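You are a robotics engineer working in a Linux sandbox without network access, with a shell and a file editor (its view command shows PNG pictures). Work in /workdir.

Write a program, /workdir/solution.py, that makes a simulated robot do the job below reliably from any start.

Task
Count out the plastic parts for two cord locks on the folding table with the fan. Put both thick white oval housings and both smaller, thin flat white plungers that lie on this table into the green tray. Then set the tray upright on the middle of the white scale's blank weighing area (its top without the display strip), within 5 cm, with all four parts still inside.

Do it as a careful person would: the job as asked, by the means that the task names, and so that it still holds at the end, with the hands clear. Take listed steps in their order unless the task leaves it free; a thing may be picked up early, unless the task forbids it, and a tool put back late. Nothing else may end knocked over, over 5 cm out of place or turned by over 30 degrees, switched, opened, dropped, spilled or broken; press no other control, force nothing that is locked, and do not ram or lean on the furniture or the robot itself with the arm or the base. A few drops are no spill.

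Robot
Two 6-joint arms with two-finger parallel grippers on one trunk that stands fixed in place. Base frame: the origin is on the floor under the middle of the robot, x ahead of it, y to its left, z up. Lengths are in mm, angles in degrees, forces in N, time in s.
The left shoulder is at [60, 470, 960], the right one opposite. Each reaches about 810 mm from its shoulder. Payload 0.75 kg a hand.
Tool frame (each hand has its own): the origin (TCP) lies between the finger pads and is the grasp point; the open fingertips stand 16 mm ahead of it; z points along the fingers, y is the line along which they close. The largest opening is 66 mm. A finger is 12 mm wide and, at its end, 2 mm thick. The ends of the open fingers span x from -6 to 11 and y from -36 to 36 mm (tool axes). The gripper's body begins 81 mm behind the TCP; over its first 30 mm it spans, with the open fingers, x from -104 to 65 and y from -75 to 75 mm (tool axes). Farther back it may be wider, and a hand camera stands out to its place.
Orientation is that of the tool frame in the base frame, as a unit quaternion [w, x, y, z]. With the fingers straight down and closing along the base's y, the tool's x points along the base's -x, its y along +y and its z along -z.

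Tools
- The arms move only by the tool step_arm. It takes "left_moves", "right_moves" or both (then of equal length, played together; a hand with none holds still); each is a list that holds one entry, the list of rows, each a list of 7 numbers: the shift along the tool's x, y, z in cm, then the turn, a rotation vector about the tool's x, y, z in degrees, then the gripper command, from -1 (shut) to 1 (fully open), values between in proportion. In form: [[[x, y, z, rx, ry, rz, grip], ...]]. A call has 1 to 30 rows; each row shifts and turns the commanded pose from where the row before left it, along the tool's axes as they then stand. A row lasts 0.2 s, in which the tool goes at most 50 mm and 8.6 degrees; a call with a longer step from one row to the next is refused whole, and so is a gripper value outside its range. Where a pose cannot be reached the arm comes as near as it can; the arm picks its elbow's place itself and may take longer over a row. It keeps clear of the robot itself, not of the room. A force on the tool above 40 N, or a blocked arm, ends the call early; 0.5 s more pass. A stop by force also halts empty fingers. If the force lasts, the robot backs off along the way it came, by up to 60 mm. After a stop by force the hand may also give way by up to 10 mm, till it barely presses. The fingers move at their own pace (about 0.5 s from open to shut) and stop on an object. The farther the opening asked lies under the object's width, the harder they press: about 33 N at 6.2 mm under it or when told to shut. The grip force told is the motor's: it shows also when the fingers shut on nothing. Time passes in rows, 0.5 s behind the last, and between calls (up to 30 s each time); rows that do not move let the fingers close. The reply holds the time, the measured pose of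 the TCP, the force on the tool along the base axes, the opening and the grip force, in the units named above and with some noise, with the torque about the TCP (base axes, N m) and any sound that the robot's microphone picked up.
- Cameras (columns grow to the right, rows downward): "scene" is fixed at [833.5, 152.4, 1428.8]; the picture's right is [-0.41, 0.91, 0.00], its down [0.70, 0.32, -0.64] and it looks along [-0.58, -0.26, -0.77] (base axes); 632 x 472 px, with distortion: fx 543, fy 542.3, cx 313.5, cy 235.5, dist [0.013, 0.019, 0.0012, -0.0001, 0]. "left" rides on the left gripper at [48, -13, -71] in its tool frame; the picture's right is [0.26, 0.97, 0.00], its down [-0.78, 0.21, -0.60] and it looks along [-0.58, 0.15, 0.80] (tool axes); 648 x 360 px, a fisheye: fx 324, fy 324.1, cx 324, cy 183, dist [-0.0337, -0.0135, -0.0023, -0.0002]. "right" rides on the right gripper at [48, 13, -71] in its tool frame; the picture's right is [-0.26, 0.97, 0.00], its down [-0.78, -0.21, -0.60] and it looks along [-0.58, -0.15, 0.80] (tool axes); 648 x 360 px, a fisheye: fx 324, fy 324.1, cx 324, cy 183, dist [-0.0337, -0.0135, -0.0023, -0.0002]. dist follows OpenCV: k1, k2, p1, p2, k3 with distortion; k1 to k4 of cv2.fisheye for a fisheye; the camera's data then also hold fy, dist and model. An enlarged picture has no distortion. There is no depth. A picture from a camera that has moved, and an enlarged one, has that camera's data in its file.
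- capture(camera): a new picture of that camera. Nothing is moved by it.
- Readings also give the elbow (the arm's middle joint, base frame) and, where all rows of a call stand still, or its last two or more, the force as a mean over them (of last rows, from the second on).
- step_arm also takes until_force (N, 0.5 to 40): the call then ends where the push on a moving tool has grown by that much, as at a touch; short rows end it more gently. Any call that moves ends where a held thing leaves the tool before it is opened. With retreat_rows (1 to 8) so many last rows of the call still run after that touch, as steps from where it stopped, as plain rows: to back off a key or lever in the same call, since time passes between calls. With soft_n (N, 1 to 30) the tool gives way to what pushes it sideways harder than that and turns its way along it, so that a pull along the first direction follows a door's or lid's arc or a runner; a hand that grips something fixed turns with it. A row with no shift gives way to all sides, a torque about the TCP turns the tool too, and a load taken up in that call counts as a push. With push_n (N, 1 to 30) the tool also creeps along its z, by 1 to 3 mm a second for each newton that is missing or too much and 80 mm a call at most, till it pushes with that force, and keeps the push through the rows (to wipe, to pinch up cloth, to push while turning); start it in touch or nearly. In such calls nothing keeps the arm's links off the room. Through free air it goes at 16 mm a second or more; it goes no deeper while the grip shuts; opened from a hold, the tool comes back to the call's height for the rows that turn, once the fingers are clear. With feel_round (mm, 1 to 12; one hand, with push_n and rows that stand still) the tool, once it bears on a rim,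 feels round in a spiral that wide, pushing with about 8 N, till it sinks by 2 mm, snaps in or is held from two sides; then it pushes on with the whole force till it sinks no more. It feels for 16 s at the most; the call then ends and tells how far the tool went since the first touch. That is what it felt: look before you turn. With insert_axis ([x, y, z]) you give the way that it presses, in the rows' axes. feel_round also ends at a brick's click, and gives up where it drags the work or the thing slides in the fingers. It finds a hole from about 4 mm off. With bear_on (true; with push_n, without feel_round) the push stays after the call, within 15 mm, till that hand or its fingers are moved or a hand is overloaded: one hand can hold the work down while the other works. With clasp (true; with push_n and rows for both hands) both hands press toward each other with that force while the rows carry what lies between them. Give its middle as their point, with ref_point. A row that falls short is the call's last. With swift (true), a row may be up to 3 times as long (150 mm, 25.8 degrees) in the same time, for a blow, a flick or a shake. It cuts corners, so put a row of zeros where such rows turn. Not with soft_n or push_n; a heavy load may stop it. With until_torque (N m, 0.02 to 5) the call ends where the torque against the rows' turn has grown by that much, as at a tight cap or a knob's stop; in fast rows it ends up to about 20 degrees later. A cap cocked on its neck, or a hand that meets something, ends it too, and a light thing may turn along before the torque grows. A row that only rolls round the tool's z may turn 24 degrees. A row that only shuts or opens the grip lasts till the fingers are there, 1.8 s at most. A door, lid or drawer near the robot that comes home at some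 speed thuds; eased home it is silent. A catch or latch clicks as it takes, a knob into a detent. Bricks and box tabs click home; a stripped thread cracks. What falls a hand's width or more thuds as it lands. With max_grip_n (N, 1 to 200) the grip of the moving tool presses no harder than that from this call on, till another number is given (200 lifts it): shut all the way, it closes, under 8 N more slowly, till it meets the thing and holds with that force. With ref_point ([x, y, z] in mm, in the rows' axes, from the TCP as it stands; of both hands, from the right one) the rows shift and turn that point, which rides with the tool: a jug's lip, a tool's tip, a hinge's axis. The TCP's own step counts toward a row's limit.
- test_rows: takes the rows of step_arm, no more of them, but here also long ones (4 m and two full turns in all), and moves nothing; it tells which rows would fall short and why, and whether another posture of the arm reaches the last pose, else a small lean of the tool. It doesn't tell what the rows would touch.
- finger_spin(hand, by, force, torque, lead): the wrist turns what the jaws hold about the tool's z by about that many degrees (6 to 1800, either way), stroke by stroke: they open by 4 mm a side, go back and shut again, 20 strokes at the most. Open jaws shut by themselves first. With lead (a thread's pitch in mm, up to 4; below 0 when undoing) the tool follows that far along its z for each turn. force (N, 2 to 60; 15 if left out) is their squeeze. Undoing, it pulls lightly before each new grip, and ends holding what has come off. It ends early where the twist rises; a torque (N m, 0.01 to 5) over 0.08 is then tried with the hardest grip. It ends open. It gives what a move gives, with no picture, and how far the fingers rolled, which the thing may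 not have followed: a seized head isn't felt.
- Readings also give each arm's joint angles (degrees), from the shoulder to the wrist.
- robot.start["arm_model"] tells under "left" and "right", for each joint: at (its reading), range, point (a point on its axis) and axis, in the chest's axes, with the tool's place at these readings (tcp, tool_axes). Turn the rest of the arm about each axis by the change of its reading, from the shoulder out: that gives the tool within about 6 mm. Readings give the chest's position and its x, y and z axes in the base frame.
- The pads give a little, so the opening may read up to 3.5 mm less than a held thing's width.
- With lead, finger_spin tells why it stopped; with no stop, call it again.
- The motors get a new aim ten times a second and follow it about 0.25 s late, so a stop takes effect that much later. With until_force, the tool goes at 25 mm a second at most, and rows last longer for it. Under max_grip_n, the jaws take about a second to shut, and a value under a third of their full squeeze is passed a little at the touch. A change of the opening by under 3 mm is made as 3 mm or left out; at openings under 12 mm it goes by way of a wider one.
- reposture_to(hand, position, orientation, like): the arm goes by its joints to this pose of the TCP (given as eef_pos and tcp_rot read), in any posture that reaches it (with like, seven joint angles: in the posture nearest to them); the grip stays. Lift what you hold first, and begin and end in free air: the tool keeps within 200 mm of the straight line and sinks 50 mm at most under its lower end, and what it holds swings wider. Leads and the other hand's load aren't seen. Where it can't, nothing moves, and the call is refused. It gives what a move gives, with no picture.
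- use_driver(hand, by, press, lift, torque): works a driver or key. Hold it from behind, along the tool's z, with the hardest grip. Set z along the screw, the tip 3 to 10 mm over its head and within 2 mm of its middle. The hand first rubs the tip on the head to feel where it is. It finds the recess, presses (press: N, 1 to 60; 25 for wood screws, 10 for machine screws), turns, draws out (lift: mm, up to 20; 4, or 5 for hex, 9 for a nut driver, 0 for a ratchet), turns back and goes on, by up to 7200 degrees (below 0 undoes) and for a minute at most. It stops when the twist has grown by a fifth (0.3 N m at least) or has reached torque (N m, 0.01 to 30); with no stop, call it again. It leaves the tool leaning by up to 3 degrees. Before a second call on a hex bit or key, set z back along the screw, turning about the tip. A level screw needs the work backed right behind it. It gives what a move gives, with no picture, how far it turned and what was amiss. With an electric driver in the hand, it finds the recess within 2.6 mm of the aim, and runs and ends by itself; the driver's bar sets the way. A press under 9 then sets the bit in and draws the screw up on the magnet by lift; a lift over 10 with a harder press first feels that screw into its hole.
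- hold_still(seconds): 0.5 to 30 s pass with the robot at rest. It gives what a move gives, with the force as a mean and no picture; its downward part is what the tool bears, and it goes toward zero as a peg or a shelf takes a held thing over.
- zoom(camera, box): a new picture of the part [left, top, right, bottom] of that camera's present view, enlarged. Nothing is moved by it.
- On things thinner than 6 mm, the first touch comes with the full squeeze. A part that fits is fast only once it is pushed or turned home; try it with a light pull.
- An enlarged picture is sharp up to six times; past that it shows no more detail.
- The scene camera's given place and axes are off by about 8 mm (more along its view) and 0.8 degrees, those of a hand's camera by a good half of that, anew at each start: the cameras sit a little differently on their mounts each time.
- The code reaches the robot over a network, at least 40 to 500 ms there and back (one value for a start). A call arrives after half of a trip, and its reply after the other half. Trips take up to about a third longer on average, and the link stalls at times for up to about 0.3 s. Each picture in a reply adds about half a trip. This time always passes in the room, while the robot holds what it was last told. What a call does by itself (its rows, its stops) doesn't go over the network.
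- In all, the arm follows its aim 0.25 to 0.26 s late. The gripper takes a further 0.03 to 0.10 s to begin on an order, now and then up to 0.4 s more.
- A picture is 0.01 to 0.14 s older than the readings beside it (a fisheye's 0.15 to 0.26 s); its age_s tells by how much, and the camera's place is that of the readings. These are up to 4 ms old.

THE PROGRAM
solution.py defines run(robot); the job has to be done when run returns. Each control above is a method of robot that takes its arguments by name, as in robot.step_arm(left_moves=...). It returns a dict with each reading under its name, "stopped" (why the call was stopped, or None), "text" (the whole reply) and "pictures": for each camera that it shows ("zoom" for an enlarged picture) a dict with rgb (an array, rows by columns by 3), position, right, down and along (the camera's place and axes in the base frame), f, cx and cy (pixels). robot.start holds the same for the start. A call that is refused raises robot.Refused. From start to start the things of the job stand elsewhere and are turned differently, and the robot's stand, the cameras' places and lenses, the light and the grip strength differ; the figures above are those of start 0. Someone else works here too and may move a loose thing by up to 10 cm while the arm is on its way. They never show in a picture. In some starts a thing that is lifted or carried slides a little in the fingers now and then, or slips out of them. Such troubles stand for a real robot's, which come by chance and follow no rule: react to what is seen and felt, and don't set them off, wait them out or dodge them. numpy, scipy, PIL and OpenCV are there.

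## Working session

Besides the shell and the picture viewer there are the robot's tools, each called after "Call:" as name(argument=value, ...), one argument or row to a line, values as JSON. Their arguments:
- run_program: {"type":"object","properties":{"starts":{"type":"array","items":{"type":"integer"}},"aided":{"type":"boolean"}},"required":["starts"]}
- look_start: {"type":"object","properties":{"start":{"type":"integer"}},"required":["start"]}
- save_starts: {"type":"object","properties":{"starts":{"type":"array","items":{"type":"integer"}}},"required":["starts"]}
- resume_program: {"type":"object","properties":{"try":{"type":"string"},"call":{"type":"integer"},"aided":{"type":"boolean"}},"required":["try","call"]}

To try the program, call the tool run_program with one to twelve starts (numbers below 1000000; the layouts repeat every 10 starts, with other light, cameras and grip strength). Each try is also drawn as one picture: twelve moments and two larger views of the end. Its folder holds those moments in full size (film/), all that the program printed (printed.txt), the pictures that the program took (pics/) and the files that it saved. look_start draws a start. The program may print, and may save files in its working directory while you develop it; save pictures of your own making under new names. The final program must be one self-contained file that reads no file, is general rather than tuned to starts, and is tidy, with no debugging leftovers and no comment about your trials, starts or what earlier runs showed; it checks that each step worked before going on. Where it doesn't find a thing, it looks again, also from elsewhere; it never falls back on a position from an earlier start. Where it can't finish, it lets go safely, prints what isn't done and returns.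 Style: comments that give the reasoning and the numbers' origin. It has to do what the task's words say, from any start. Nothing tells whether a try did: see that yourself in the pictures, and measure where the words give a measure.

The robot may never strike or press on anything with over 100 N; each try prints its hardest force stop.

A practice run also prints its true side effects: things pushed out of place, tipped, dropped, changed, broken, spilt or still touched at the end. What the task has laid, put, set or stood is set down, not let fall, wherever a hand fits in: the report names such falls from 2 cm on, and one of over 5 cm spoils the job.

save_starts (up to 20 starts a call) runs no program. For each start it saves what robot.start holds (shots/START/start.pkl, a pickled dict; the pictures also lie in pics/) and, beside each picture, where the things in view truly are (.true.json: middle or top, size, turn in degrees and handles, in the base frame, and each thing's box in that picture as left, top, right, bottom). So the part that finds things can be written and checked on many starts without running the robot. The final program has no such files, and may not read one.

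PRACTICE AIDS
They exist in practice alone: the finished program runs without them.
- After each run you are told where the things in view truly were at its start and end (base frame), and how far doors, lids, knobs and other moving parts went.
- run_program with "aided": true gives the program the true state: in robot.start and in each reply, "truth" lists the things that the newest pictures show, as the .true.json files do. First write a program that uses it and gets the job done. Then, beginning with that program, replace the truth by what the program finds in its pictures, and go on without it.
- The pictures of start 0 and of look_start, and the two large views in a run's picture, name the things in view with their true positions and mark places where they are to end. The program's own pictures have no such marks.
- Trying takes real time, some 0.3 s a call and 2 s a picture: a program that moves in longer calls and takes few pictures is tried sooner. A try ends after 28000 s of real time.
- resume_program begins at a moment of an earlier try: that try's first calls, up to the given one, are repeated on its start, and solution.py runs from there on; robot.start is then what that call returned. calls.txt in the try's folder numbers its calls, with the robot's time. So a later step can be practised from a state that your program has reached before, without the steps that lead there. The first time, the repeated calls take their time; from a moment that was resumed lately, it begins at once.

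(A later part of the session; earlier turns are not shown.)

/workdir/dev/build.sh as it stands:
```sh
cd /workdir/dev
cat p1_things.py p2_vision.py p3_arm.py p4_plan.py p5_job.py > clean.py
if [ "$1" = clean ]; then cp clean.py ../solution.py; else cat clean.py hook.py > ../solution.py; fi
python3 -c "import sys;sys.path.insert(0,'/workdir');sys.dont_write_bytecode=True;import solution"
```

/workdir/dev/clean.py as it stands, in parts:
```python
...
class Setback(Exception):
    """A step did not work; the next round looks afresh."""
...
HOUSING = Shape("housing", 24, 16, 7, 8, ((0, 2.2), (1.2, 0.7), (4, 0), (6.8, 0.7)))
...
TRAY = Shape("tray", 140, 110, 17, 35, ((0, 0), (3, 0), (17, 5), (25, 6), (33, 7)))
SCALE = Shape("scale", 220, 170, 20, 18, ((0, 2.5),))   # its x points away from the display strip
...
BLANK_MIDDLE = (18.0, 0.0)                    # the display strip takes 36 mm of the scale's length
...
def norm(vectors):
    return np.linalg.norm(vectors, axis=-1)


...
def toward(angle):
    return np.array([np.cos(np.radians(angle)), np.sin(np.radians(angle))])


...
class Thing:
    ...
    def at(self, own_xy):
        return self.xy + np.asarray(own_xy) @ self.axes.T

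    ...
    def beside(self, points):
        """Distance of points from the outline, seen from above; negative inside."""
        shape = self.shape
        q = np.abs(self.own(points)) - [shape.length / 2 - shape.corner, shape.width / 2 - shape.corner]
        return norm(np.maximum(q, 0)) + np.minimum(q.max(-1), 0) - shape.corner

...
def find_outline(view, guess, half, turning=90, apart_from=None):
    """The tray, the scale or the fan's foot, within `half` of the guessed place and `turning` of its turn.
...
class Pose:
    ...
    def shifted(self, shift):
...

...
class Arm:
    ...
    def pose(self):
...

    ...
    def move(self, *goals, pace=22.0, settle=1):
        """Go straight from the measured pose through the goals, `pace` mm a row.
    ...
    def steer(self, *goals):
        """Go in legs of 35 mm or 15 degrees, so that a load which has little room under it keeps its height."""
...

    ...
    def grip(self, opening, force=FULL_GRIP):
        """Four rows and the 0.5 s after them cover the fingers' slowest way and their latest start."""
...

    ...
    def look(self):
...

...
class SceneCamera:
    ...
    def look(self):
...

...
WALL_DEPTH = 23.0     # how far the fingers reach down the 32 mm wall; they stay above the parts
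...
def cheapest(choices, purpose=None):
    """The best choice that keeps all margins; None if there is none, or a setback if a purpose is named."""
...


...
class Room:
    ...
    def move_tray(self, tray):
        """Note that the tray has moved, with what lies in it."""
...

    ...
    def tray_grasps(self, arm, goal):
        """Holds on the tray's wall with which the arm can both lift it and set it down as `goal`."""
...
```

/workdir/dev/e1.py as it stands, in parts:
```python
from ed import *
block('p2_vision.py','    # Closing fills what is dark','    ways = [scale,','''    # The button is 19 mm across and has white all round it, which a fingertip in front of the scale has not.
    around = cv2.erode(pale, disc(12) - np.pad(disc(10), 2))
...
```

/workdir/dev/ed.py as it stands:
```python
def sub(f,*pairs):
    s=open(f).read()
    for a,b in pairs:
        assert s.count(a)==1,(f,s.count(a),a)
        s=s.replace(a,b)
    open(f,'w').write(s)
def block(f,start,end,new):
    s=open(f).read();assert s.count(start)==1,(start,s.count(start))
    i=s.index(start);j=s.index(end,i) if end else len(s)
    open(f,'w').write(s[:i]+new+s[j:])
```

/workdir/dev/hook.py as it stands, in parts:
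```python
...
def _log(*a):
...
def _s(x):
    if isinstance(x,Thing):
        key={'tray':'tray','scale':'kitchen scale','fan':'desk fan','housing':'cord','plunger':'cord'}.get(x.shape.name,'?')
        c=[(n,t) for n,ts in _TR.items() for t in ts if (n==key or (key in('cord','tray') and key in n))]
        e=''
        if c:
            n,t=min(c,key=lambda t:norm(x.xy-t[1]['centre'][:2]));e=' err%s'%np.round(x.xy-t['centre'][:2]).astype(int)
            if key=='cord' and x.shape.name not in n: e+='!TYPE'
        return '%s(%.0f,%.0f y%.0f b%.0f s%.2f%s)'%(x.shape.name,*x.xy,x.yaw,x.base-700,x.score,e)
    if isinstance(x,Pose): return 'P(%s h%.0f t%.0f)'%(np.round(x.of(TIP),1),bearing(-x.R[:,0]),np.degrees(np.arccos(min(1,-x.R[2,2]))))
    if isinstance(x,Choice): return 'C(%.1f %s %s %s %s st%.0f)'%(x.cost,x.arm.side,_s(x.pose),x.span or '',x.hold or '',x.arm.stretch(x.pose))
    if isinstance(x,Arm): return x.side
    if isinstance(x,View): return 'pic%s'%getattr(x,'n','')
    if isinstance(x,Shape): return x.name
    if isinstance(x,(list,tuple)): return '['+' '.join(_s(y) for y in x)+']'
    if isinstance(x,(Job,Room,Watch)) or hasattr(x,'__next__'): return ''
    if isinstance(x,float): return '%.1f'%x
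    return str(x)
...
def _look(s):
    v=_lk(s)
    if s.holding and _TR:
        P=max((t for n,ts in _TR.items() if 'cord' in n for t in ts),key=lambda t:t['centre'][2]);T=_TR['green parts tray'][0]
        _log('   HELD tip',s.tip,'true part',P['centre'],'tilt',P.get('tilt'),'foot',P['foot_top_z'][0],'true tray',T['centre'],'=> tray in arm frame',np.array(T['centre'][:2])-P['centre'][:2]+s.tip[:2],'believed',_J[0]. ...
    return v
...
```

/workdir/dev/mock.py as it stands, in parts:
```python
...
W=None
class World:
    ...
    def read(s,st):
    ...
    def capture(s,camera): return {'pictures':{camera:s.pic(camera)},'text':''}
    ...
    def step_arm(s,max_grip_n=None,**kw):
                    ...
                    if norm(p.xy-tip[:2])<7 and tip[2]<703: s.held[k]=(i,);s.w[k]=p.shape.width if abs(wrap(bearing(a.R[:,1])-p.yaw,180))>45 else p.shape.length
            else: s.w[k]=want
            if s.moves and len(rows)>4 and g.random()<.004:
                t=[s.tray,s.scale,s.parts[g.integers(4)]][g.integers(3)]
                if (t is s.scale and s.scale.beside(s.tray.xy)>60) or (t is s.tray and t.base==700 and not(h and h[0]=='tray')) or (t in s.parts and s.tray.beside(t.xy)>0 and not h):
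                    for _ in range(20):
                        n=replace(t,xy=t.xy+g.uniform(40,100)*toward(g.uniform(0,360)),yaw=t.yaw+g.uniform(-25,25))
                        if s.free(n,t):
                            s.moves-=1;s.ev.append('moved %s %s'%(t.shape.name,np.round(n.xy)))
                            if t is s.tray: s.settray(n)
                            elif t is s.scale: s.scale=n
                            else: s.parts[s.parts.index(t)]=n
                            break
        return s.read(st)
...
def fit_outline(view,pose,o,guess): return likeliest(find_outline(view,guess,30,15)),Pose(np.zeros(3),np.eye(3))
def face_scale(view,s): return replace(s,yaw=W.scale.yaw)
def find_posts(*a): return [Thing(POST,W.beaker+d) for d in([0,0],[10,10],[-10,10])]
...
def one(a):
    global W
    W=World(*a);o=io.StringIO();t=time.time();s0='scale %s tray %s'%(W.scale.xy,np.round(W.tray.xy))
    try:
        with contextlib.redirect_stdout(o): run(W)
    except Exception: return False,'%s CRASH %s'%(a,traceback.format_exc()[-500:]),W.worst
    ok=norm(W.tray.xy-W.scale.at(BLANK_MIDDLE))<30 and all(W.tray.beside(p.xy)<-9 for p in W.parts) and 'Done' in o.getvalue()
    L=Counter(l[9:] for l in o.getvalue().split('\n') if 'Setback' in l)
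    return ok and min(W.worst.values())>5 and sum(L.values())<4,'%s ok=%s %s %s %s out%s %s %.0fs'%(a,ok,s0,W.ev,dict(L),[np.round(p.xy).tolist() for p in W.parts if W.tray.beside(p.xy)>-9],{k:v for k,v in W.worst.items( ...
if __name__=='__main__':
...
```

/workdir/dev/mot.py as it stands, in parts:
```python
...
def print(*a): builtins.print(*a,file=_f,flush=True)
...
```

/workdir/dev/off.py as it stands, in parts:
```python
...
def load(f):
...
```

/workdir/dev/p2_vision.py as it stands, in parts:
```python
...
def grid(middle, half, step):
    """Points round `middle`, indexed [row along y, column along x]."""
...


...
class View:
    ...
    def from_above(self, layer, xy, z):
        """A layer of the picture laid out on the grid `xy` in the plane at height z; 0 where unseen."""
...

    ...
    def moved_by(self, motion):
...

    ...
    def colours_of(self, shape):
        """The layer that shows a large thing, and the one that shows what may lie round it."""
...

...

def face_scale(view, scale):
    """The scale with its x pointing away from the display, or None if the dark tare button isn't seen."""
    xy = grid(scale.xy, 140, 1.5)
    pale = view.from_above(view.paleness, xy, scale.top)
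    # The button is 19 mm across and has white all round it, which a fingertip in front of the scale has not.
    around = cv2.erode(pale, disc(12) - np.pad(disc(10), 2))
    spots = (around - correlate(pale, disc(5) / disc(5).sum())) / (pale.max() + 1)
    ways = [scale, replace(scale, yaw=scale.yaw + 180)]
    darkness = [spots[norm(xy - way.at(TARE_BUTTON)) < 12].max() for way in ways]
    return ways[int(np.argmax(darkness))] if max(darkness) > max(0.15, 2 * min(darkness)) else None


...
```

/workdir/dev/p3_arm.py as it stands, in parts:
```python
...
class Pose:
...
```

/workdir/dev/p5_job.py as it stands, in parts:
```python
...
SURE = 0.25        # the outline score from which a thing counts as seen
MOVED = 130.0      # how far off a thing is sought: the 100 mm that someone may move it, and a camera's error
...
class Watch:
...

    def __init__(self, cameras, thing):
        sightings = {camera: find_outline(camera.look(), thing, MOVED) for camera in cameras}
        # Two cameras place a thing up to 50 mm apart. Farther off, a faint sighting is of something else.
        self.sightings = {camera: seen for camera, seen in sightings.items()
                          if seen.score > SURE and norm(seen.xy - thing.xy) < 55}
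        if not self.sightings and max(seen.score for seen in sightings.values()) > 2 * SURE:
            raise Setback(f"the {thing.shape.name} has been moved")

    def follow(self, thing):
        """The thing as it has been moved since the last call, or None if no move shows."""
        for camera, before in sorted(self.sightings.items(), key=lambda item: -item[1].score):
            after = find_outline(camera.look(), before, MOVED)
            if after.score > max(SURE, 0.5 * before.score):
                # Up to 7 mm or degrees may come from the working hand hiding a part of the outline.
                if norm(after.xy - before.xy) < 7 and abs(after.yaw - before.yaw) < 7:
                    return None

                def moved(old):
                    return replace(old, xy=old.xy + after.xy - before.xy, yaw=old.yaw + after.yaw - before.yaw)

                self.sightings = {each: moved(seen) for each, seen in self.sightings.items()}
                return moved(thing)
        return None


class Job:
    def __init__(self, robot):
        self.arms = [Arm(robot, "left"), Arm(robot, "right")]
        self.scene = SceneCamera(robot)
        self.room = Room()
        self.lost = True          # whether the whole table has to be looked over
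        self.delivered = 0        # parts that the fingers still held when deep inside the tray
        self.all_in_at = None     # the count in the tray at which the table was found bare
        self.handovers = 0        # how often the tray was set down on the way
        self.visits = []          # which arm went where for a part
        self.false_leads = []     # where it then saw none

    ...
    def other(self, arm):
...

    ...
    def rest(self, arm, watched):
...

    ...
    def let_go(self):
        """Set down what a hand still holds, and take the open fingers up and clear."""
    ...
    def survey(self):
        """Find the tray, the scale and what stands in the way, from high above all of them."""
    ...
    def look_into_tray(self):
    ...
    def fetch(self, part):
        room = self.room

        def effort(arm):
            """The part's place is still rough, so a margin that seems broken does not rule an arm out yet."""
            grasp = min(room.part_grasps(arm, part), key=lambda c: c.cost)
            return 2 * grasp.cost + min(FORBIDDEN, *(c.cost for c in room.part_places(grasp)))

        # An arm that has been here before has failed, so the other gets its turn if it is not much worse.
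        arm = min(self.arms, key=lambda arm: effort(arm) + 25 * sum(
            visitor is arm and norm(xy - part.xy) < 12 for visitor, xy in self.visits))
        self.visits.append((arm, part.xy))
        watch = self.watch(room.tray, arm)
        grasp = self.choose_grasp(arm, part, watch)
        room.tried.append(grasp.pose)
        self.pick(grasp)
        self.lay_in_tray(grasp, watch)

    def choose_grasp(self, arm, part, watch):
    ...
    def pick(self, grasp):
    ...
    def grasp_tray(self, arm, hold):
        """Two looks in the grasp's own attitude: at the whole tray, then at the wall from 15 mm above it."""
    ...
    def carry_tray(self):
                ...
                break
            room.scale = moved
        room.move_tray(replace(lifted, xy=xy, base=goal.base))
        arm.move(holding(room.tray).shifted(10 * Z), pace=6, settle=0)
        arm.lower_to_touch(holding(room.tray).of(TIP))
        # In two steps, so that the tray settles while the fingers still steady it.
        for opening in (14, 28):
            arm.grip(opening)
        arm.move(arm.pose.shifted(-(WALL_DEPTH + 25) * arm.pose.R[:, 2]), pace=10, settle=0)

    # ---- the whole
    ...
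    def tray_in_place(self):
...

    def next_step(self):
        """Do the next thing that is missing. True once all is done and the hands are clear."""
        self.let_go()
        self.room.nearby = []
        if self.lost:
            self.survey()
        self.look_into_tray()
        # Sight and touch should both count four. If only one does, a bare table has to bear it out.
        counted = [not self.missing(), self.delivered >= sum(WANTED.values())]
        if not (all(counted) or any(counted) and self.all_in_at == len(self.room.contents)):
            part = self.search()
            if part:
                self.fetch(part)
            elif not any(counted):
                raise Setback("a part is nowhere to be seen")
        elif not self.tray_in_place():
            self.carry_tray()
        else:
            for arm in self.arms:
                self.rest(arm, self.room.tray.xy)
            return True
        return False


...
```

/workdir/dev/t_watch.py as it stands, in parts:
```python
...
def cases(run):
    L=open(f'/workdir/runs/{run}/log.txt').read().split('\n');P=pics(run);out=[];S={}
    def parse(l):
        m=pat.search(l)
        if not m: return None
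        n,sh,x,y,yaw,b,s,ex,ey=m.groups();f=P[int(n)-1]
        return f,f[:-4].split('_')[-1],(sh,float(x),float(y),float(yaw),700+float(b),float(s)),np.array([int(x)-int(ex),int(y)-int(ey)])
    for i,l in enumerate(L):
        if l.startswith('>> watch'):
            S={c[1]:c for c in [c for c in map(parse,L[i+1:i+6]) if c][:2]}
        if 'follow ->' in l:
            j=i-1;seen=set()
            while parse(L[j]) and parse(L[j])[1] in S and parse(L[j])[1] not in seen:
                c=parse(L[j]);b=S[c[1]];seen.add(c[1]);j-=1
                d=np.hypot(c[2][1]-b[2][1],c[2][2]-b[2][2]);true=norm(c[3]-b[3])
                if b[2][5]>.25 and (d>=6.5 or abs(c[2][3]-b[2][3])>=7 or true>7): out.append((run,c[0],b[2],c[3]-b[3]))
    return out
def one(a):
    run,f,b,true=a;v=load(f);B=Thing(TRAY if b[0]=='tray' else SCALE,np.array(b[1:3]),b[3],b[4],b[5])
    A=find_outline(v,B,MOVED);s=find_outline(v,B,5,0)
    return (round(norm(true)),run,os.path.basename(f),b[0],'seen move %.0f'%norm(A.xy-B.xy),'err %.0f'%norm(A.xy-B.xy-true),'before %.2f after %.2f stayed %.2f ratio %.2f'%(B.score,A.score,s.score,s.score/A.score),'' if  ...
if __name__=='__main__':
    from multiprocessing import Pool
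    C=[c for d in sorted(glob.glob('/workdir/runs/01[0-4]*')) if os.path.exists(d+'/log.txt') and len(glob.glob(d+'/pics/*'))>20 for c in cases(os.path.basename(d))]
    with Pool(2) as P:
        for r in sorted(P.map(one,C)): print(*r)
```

```bash
cd /workdir/dev; grep -l "TRUTH moved kitchen scale" ../runs/*/log.txt; python3 - <<'E'
from ed import *
sub('p2_vision.py',
('''def face_scale(view, scale):
''','''def traded_area(before, after, thing):
    """The area in which the thing's colour and the table's have changed places between two views."""
    xy = grid(thing.xy, thing.shape.length, 2)
    (own, table), (own_now, table_now) = (
        [view.from_above(layer, xy, thing.top) > 0.7 for layer in (view.colours_of(thing.shape)[0], view.table)]
        for view in (before, after))
    # The opening takes away the seams that blur leaves along edges.
    return 4 * ndimage.binary_opening((own & table_now | table & own_now) & (thing.beside(xy) < 40)).sum()


def face_scale(view, scale):
'''))
s=open('t_watch.py').read()
s=s.replace("if b[2][5]>.25 and (d>=6.5 or abs(c[2][3]-b[2][3])>=7 or true>7): out.append((run,c[0],b[2],c[3]-b[3]))","if b[2][5]>.25: out.append((run,c[0],b[2],c[3]-b[3],b[0]))")
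i=s.index('def one');s=s[:i]+'''def one(a):
    run,f,b,true,f0=a;v=load(f);v0=load(f0);B=Thing(TRAY if b[0]=='tray' else SCALE,np.array(b[1:3]),b[3],b[4],b[5])
    g=np.random.default_rng(len(f)+int(b[1]));r=[traded_area(v0,v,B)]
    for d in (15,30,70): r.append(traded_area(v0,v.moved_by(Pose(np.append(d*toward(g.uniform(0,360)),0),np.eye(3))),B))
    return b[0],f[:-4].split('_')[-1],round(norm(true)),r,run,os.path.basename(f)
if __name__=='__main__':
    from multiprocessing import Pool
    C=[c for d in sorted(glob.glob('/workdir/runs/01[0-4]*')) if os.path.exists(d+'/log.txt') and len(glob.glob(d+'/pics/*'))>20 for c in cases(os.path.basename(d))]
    with Pool(2) as P: R=P.map(one,C)
    for sh in('tray','scale'):
        for sc in(1,0):
            A=np.array([r[3] for r in R if r[0]==sh and (r[1]=='scene')==sc and r[2]<3])
            print(sh,'scene' if sc else 'hand',len(A),'still 50/90/99/100',np.percentile(A[:,0],[50,90,99,100]),*[('moved',d,np.percentile(A[:,k],[0,5,25,50])) for k,d in((1,15),(2,30),(3,70))])
    for r in R:
        if r[3][0]>150 or r[2]>=3: print(r)
'''
open('t_watch2.py','w').write(s)
E
timeout 560 python3 t_watch2.py
```

```text
../runs/009_start2/log.txt
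tray scene 228 still 50/90/99/100 [ 0.   0.  14.6 88. ] ('moved', 15, array([   0. , 1181.4, 1952. , 2772. ])) ('moved', 30, array([ 144., 2569., 5267., 6778.])) ('moved', 70, array([  500. ,  3112.8,  7927. , 11802. ]))
tray hand 139 still 50/90/99/100 [ 0.   0.  56.4 84. ] ('moved', 15, array([ 792. , 1552.4, 2772. , 3416. ])) ('moved', 30, array([3768., 4778., 7044., 8020.])) ('moved', 70, array([ 5964. ,  8817.2, 12866. , 14296. ]))
scale scene 126 still 50/90/99/100 [   0.   20. 1514. 1712.] ('moved', 15, array([ 924., 1222., 2470., 3286.])) ('moved', 30, array([2024., 4034., 5760., 8150.])) ('moved', 70, array([ 5680.,  6421.,  9252., 14836.]))
scale hand 5 still 50/90/99/100 [0. 0. 0. 0.] ('moved', 15, array([1232., 1484., 2492., 2716.])) ('moved', 30, array([4340. , 4361.6, 4448. , 4784. ])) ('moved', 70, array([12984., 13740., 16764., 16932.]))
('scale', 'scene', 0, [np.int64(1016), np.int64(3316), np.int64(8100), np.int64(16480)], '010_start2', '258_scene.png')
('scale', 'scene', 0, [np.int64(248), np.int64(1060), np.int64(5732), np.int64(8528)], '010_start2', '262_scene.png')
('scale', 'scene', 0, [np.int64(180), np.int64(924), np.int64(5668), np.int64(8664)], '010_start2', '264_scene.png')
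('scale', 'scene', 0, [np.int64(172), np.int64(1128), np.int64(5124), np.int64(10128)], '010_start2', '303_scene.png')
('tray', 'left', 3, [np.int64(20), np.int64(4136), np.int64(10636), np.int64(12624)], '010_start5', '273_left.png')
('tray', 'scene', 5, [np.int64(0), np.int64(1532), np.int64(1864), np.int64(1504)], '010_start5', '272_scene.png')
('scale', 'scene', 0, [np.int64(632), np.int64(4444), np.int64(4628), np.int64(9164)], '011_start5', '327_scene.png')
('scale', 'scene', 0, [np.int64(1712), np.int64(3856), np.int64(5748), np.int64(8176)], '012_start104', '335_scene.png')
('scale', 'scene', 0, [np.int64(1680), np.int64(3092), np.int64(7220), np.int64(10592)], '012_start105', '412_scene.png')
('tray', 'scene', 3, [np.int64(0), np.int64(3948), np.int64(5124), np.int64(11344)], '012_start106', '283_scene.png')
('tray', 'scene', 3, [np.int64(0), np.int64(3940), np.int64(5104), np.int64(11316)], '012_start106', '284_scene.png')
('scale', 'scene', 0, [np.int64(892), np.int64(2680), np.int64(7576), np.int64(13852)], '014_start123', '292_scene.png')
('tray', 'scene', 10, [np.int64(1016), np.int64(4108), np.int64(4272), np.int64(8364)], '014_start125', '272_scene.png')
('tray', 'scene', 10, [np.int64(1104), np.int64(4396), np.int64(4224), np.int64(8296)], '014_start125', '278_scene.png')
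('scale', 'scene', 0, [np.int64(176), np.int64(3036), np.int64(5460), np.int64(6996)], '014_start125', '331_scene.png')
```

```bash
cd /workdir/dev; grep -B2 -A2 "TRUTH moved kitchen scale" ../runs/009_start2/log.txt | cut -c1-200 | head; python3 - <<'E'
from ed import *
block('p5_job.py','''    def __init__(self, cameras, thing):
''','''class Job:''','''    def __init__(self, cameras, thing):
        views = {camera: camera.look() for camera in cameras}
        sightings = {camera: find_outline(view, thing, MOVED) for camera, view in views.items()}
        # Two cameras place a thing up to 50 mm apart. Farther off, a faint sighting is of something else.
        self.sightings = [(camera, views[camera], seen) for camera, seen in sightings.items()
                          if seen.score > SURE and norm(seen.xy - thing.xy) < 55]
        if not self.sightings and max(seen.score for seen in sightings.values()) > 2 * SURE:
            raise Setback(f"the {thing.shape.name} has been moved")

    def follow(self, thing):
        """The thing as it has been moved since the last call, or None if no move shows."""
        for camera, old_view, before in sorted(self.sightings, key=lambda sighting: -sighting[2].score):
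            view = camera.look()
            # A half hidden outline can be placed 50 mm wrong, so the pictures themselves have to show a move.
            # Shadows in the table's glare change less than this strip of 10 mm.
            if traded_area(old_view, view, before) < 10 * thing.shape.length:
                continue
            after = find_outline(view, before, MOVED)
            if after.score > max(SURE, 0.5 * before.score):
                def moved(old):
                    return replace(old, xy=old.xy + after.xy - before.xy, yaw=old.yaw + after.yaw - before.yaw)

                self.sightings = [(each, each.look(), moved(seen)) for each, _, seen in self.sightings]
                return moved(thing)
        return None


''')
sub('p5_job.py',
('''        self.handovers = 0        # how often the tray was set down on the way
''','''        self.handovers = 0        # how often the tray was set down on the way
        self.tray_last = False    # whether it was set down after the last part went in, as the task's order asks
'''),
('''        room.tried.append(grasp.pose)
        self.pick(grasp)
''','''        room.tried.append(grasp.pose)
        self.pick(grasp)
        self.tray_last = False
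'''),
('''        arm.move(arm.pose.shifted(-(WALL_DEPTH + 25) * arm.pose.R[:, 2]), pace=10, settle=0)
''','''        self.tray_last = True
        arm.move(arm.pose.shifted(-(WALL_DEPTH + 25) * arm.pose.R[:, 2]), pace=10, settle=0)
'''),
('''        elif not self.tray_in_place():
''','''        elif not (self.tray_last and self.tray_in_place()):
'''))
E
sh build.sh; timeout 200 python3 mock.py 0 10 0 hook; timeout 350 python3 mock.py 10 30 1
cat > stress.py <<'E'

# ======== dev stress prelude
_run2=_run
def _tight(job,robot):
    """slide the tray up against the nearest part"""
    room=job.room;job.survey();job.look_into_tray()
    robot.capture(camera='scene')
    T=_TR['green parts tray'][0];tt=Thing(TRAY,np.array(T['centre'][:2]),T['yaw'])
    P=[np.array(t['centre'][:2]) for t in _ALL]
    P=[p for p in P if room.scale.beside(p)>50]
    p=min(P,key=tt.beside);d=tt.beside(p)
    n=np.array([tt.beside(p+e)-d for e in np.eye(2)*.01])/.01
    want=(2,6,10)[int(abs(p).sum())%3];shift=n*(d-want);_log('STRESS part',p,'beside',d,'want',want)
    goal=replace(room.tray,xy=room.tray.xy+shift)
    c=cheapest((c for arm in job.arms for c in room.tray_grasps(arm,goal) if toward(room.tray.yaw+c.hold[0])@n<0.4),'x')
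    job.rest(job.other(c.arm),room.tray.xy);job.grasp_tray(c.arm,c.hold)
    c.arm.steer(c.arm.pose.shifted(np.append(shift,0)))
    for o in(14,28): c.arm.grip(o)
    c.arm.move(c.arm.pose.shifted(-48*c.arm.pose.R[:,2]),pace=10,settle=0);room.move_tray(goal)
def _late(job,robot):
    """three parts in, then the tray on the scale"""
    for i in range(8):
        if job.delivered>=3: break
        try: job.next_step()
        except Setback: pass
    for i in range(4):
        job.let_go();job.room.nearby=[];job.look_into_tray()
        if job.tray_in_place(): break
        job.room.nearby=[Thing(HOUSING,np.array(t['centre'][:2])) for t in _ALL if all(norm(xy-t['centre'][:2])>35 for _,xy in job.visits)]
        job.carry_tray()
_ALL=[]
def _run(robot):
    global Job
    _ALL.extend(t for n,ts in _TR.items() if 'cord' in n for t in ts)
    job=Job(robot);late=round(_TR['kitchen scale'][0]['centre'][0]) in (420,)
    try: (_late if late else _tight)(job,robot)
    except Setback as e: print('prelude',e)
    _log('STRESS prelude done',late);print('prelude done; late' if late else 'prelude done; tight')
    J=Job
    class Job(J):
        def __new__(c,r): return job
    _s.__globals__['_JJ']=J
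    _run2(robot)
E
cat clean.py hook.py stress.py > ../solution.py; sed -i 's/isinstance(x,(Job,Room,Watch))/(isinstance(x,(Room,Watch)) or type(x).__name__=="Job")/' ../solution.py; python3 -c "import sys;sys.path.insert(0,'/workdir');sys.dont_write_bytecode=True;import solution"
```

```text
   follow -> scale(467,126 y180 b0 s0.79 err[ -3 -14])
   TRUTH moved green parts tray [469.0, -136.0, 727.0] -> [444.0, 138.0, 738.0] -78.0
   TRUTH moved kitchen scale tare button [384.0, 85.0, 719.0] -> [371.0, 221.0, 728.0] None
   TRUTH moved kitchen scale [470.0, 140.0, 709.0] -> [445.0, 287.0, 701.0] -78.0
   move left P([434.9 183.7 752.1] h12 t25) err [ -4.3   5.  -14. ] F [ 10.5 -11.3  -8. ] 
   find_outline pic133 -> scale(460,218 y108 b0 s0.15 err[ 14 -68])
   follow -> None
   TRUTH moved green parts tray [444.0, 138.0, 738.0] -> [448.0, 136.0, 741.0] -79.0
   TRUTH moved kitchen scale [445.0, 287.0, 701.0] -> [475.0, 283.0, 551.0] 114.0
   TRUTH moved kitchen scale tare button [371.0, 221.0, 728.0] -> [401.0, 338.0, 506.0] None
10 of 10 {'fan': 33, 'beaker': 37, 'bottle': 99, 'bench': 19, 'hand': 80}
(20, 1) ok=False scale [520. 140.] tray [ 482. -126.] ['moved scale [532.  65.]'] {} out[] {} 38s
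19 of 20 {'fan': 23, 'beaker': 20, 'bottle': 58, 'bench': 8, 'hand': 51}
```

```bash
cd /workdir/dev; python3 - <<'E'
from ed import *
sub('mock.py',("def face_scale(view,s)","def traded_area(a,b,t): return 2*t.shape.width*norm(t.xy-{TRAY:W.tray,SCALE:W.scale}[t.shape].xy)\ndef face_scale(view,s)"),
("s.ev.append('moved %s %s'%(t.shape.name,np.round(n.xy)))","s.ev.append('moved %s %s at call %d'%(t.shape.name,np.round(n.xy),s.calls))"),
("%(a,ok,s0,W.ev,","%(a,ok,s0+' end calls %d off %.0f'%(W.calls,norm(W.tray.xy-W.scale.at(BLANK_MIDDLE))),W.ev,"))
E
timeout 300 python3 mock.py 20 22 1 v
```

```text
(20, 1) ok=False scale [520. 140.] tray [ 482. -126.] end calls 627 off 224 ['moved scale [532.  65.] at call 44'] {} out[] {} 36s
(21, 1) ok=True scale [470. 240.] tray [445.  42.] end calls 307 off 1 ['slip1', 'moved tray [523.  67.] at call 105'] {'slipped': 1, 'the tray has been moved': 1} out[] {} 16s
1 of 2 {'fan': 42, 'beaker': 37, 'bottle': 146, 'bench': 31, 'hand': 78}
```

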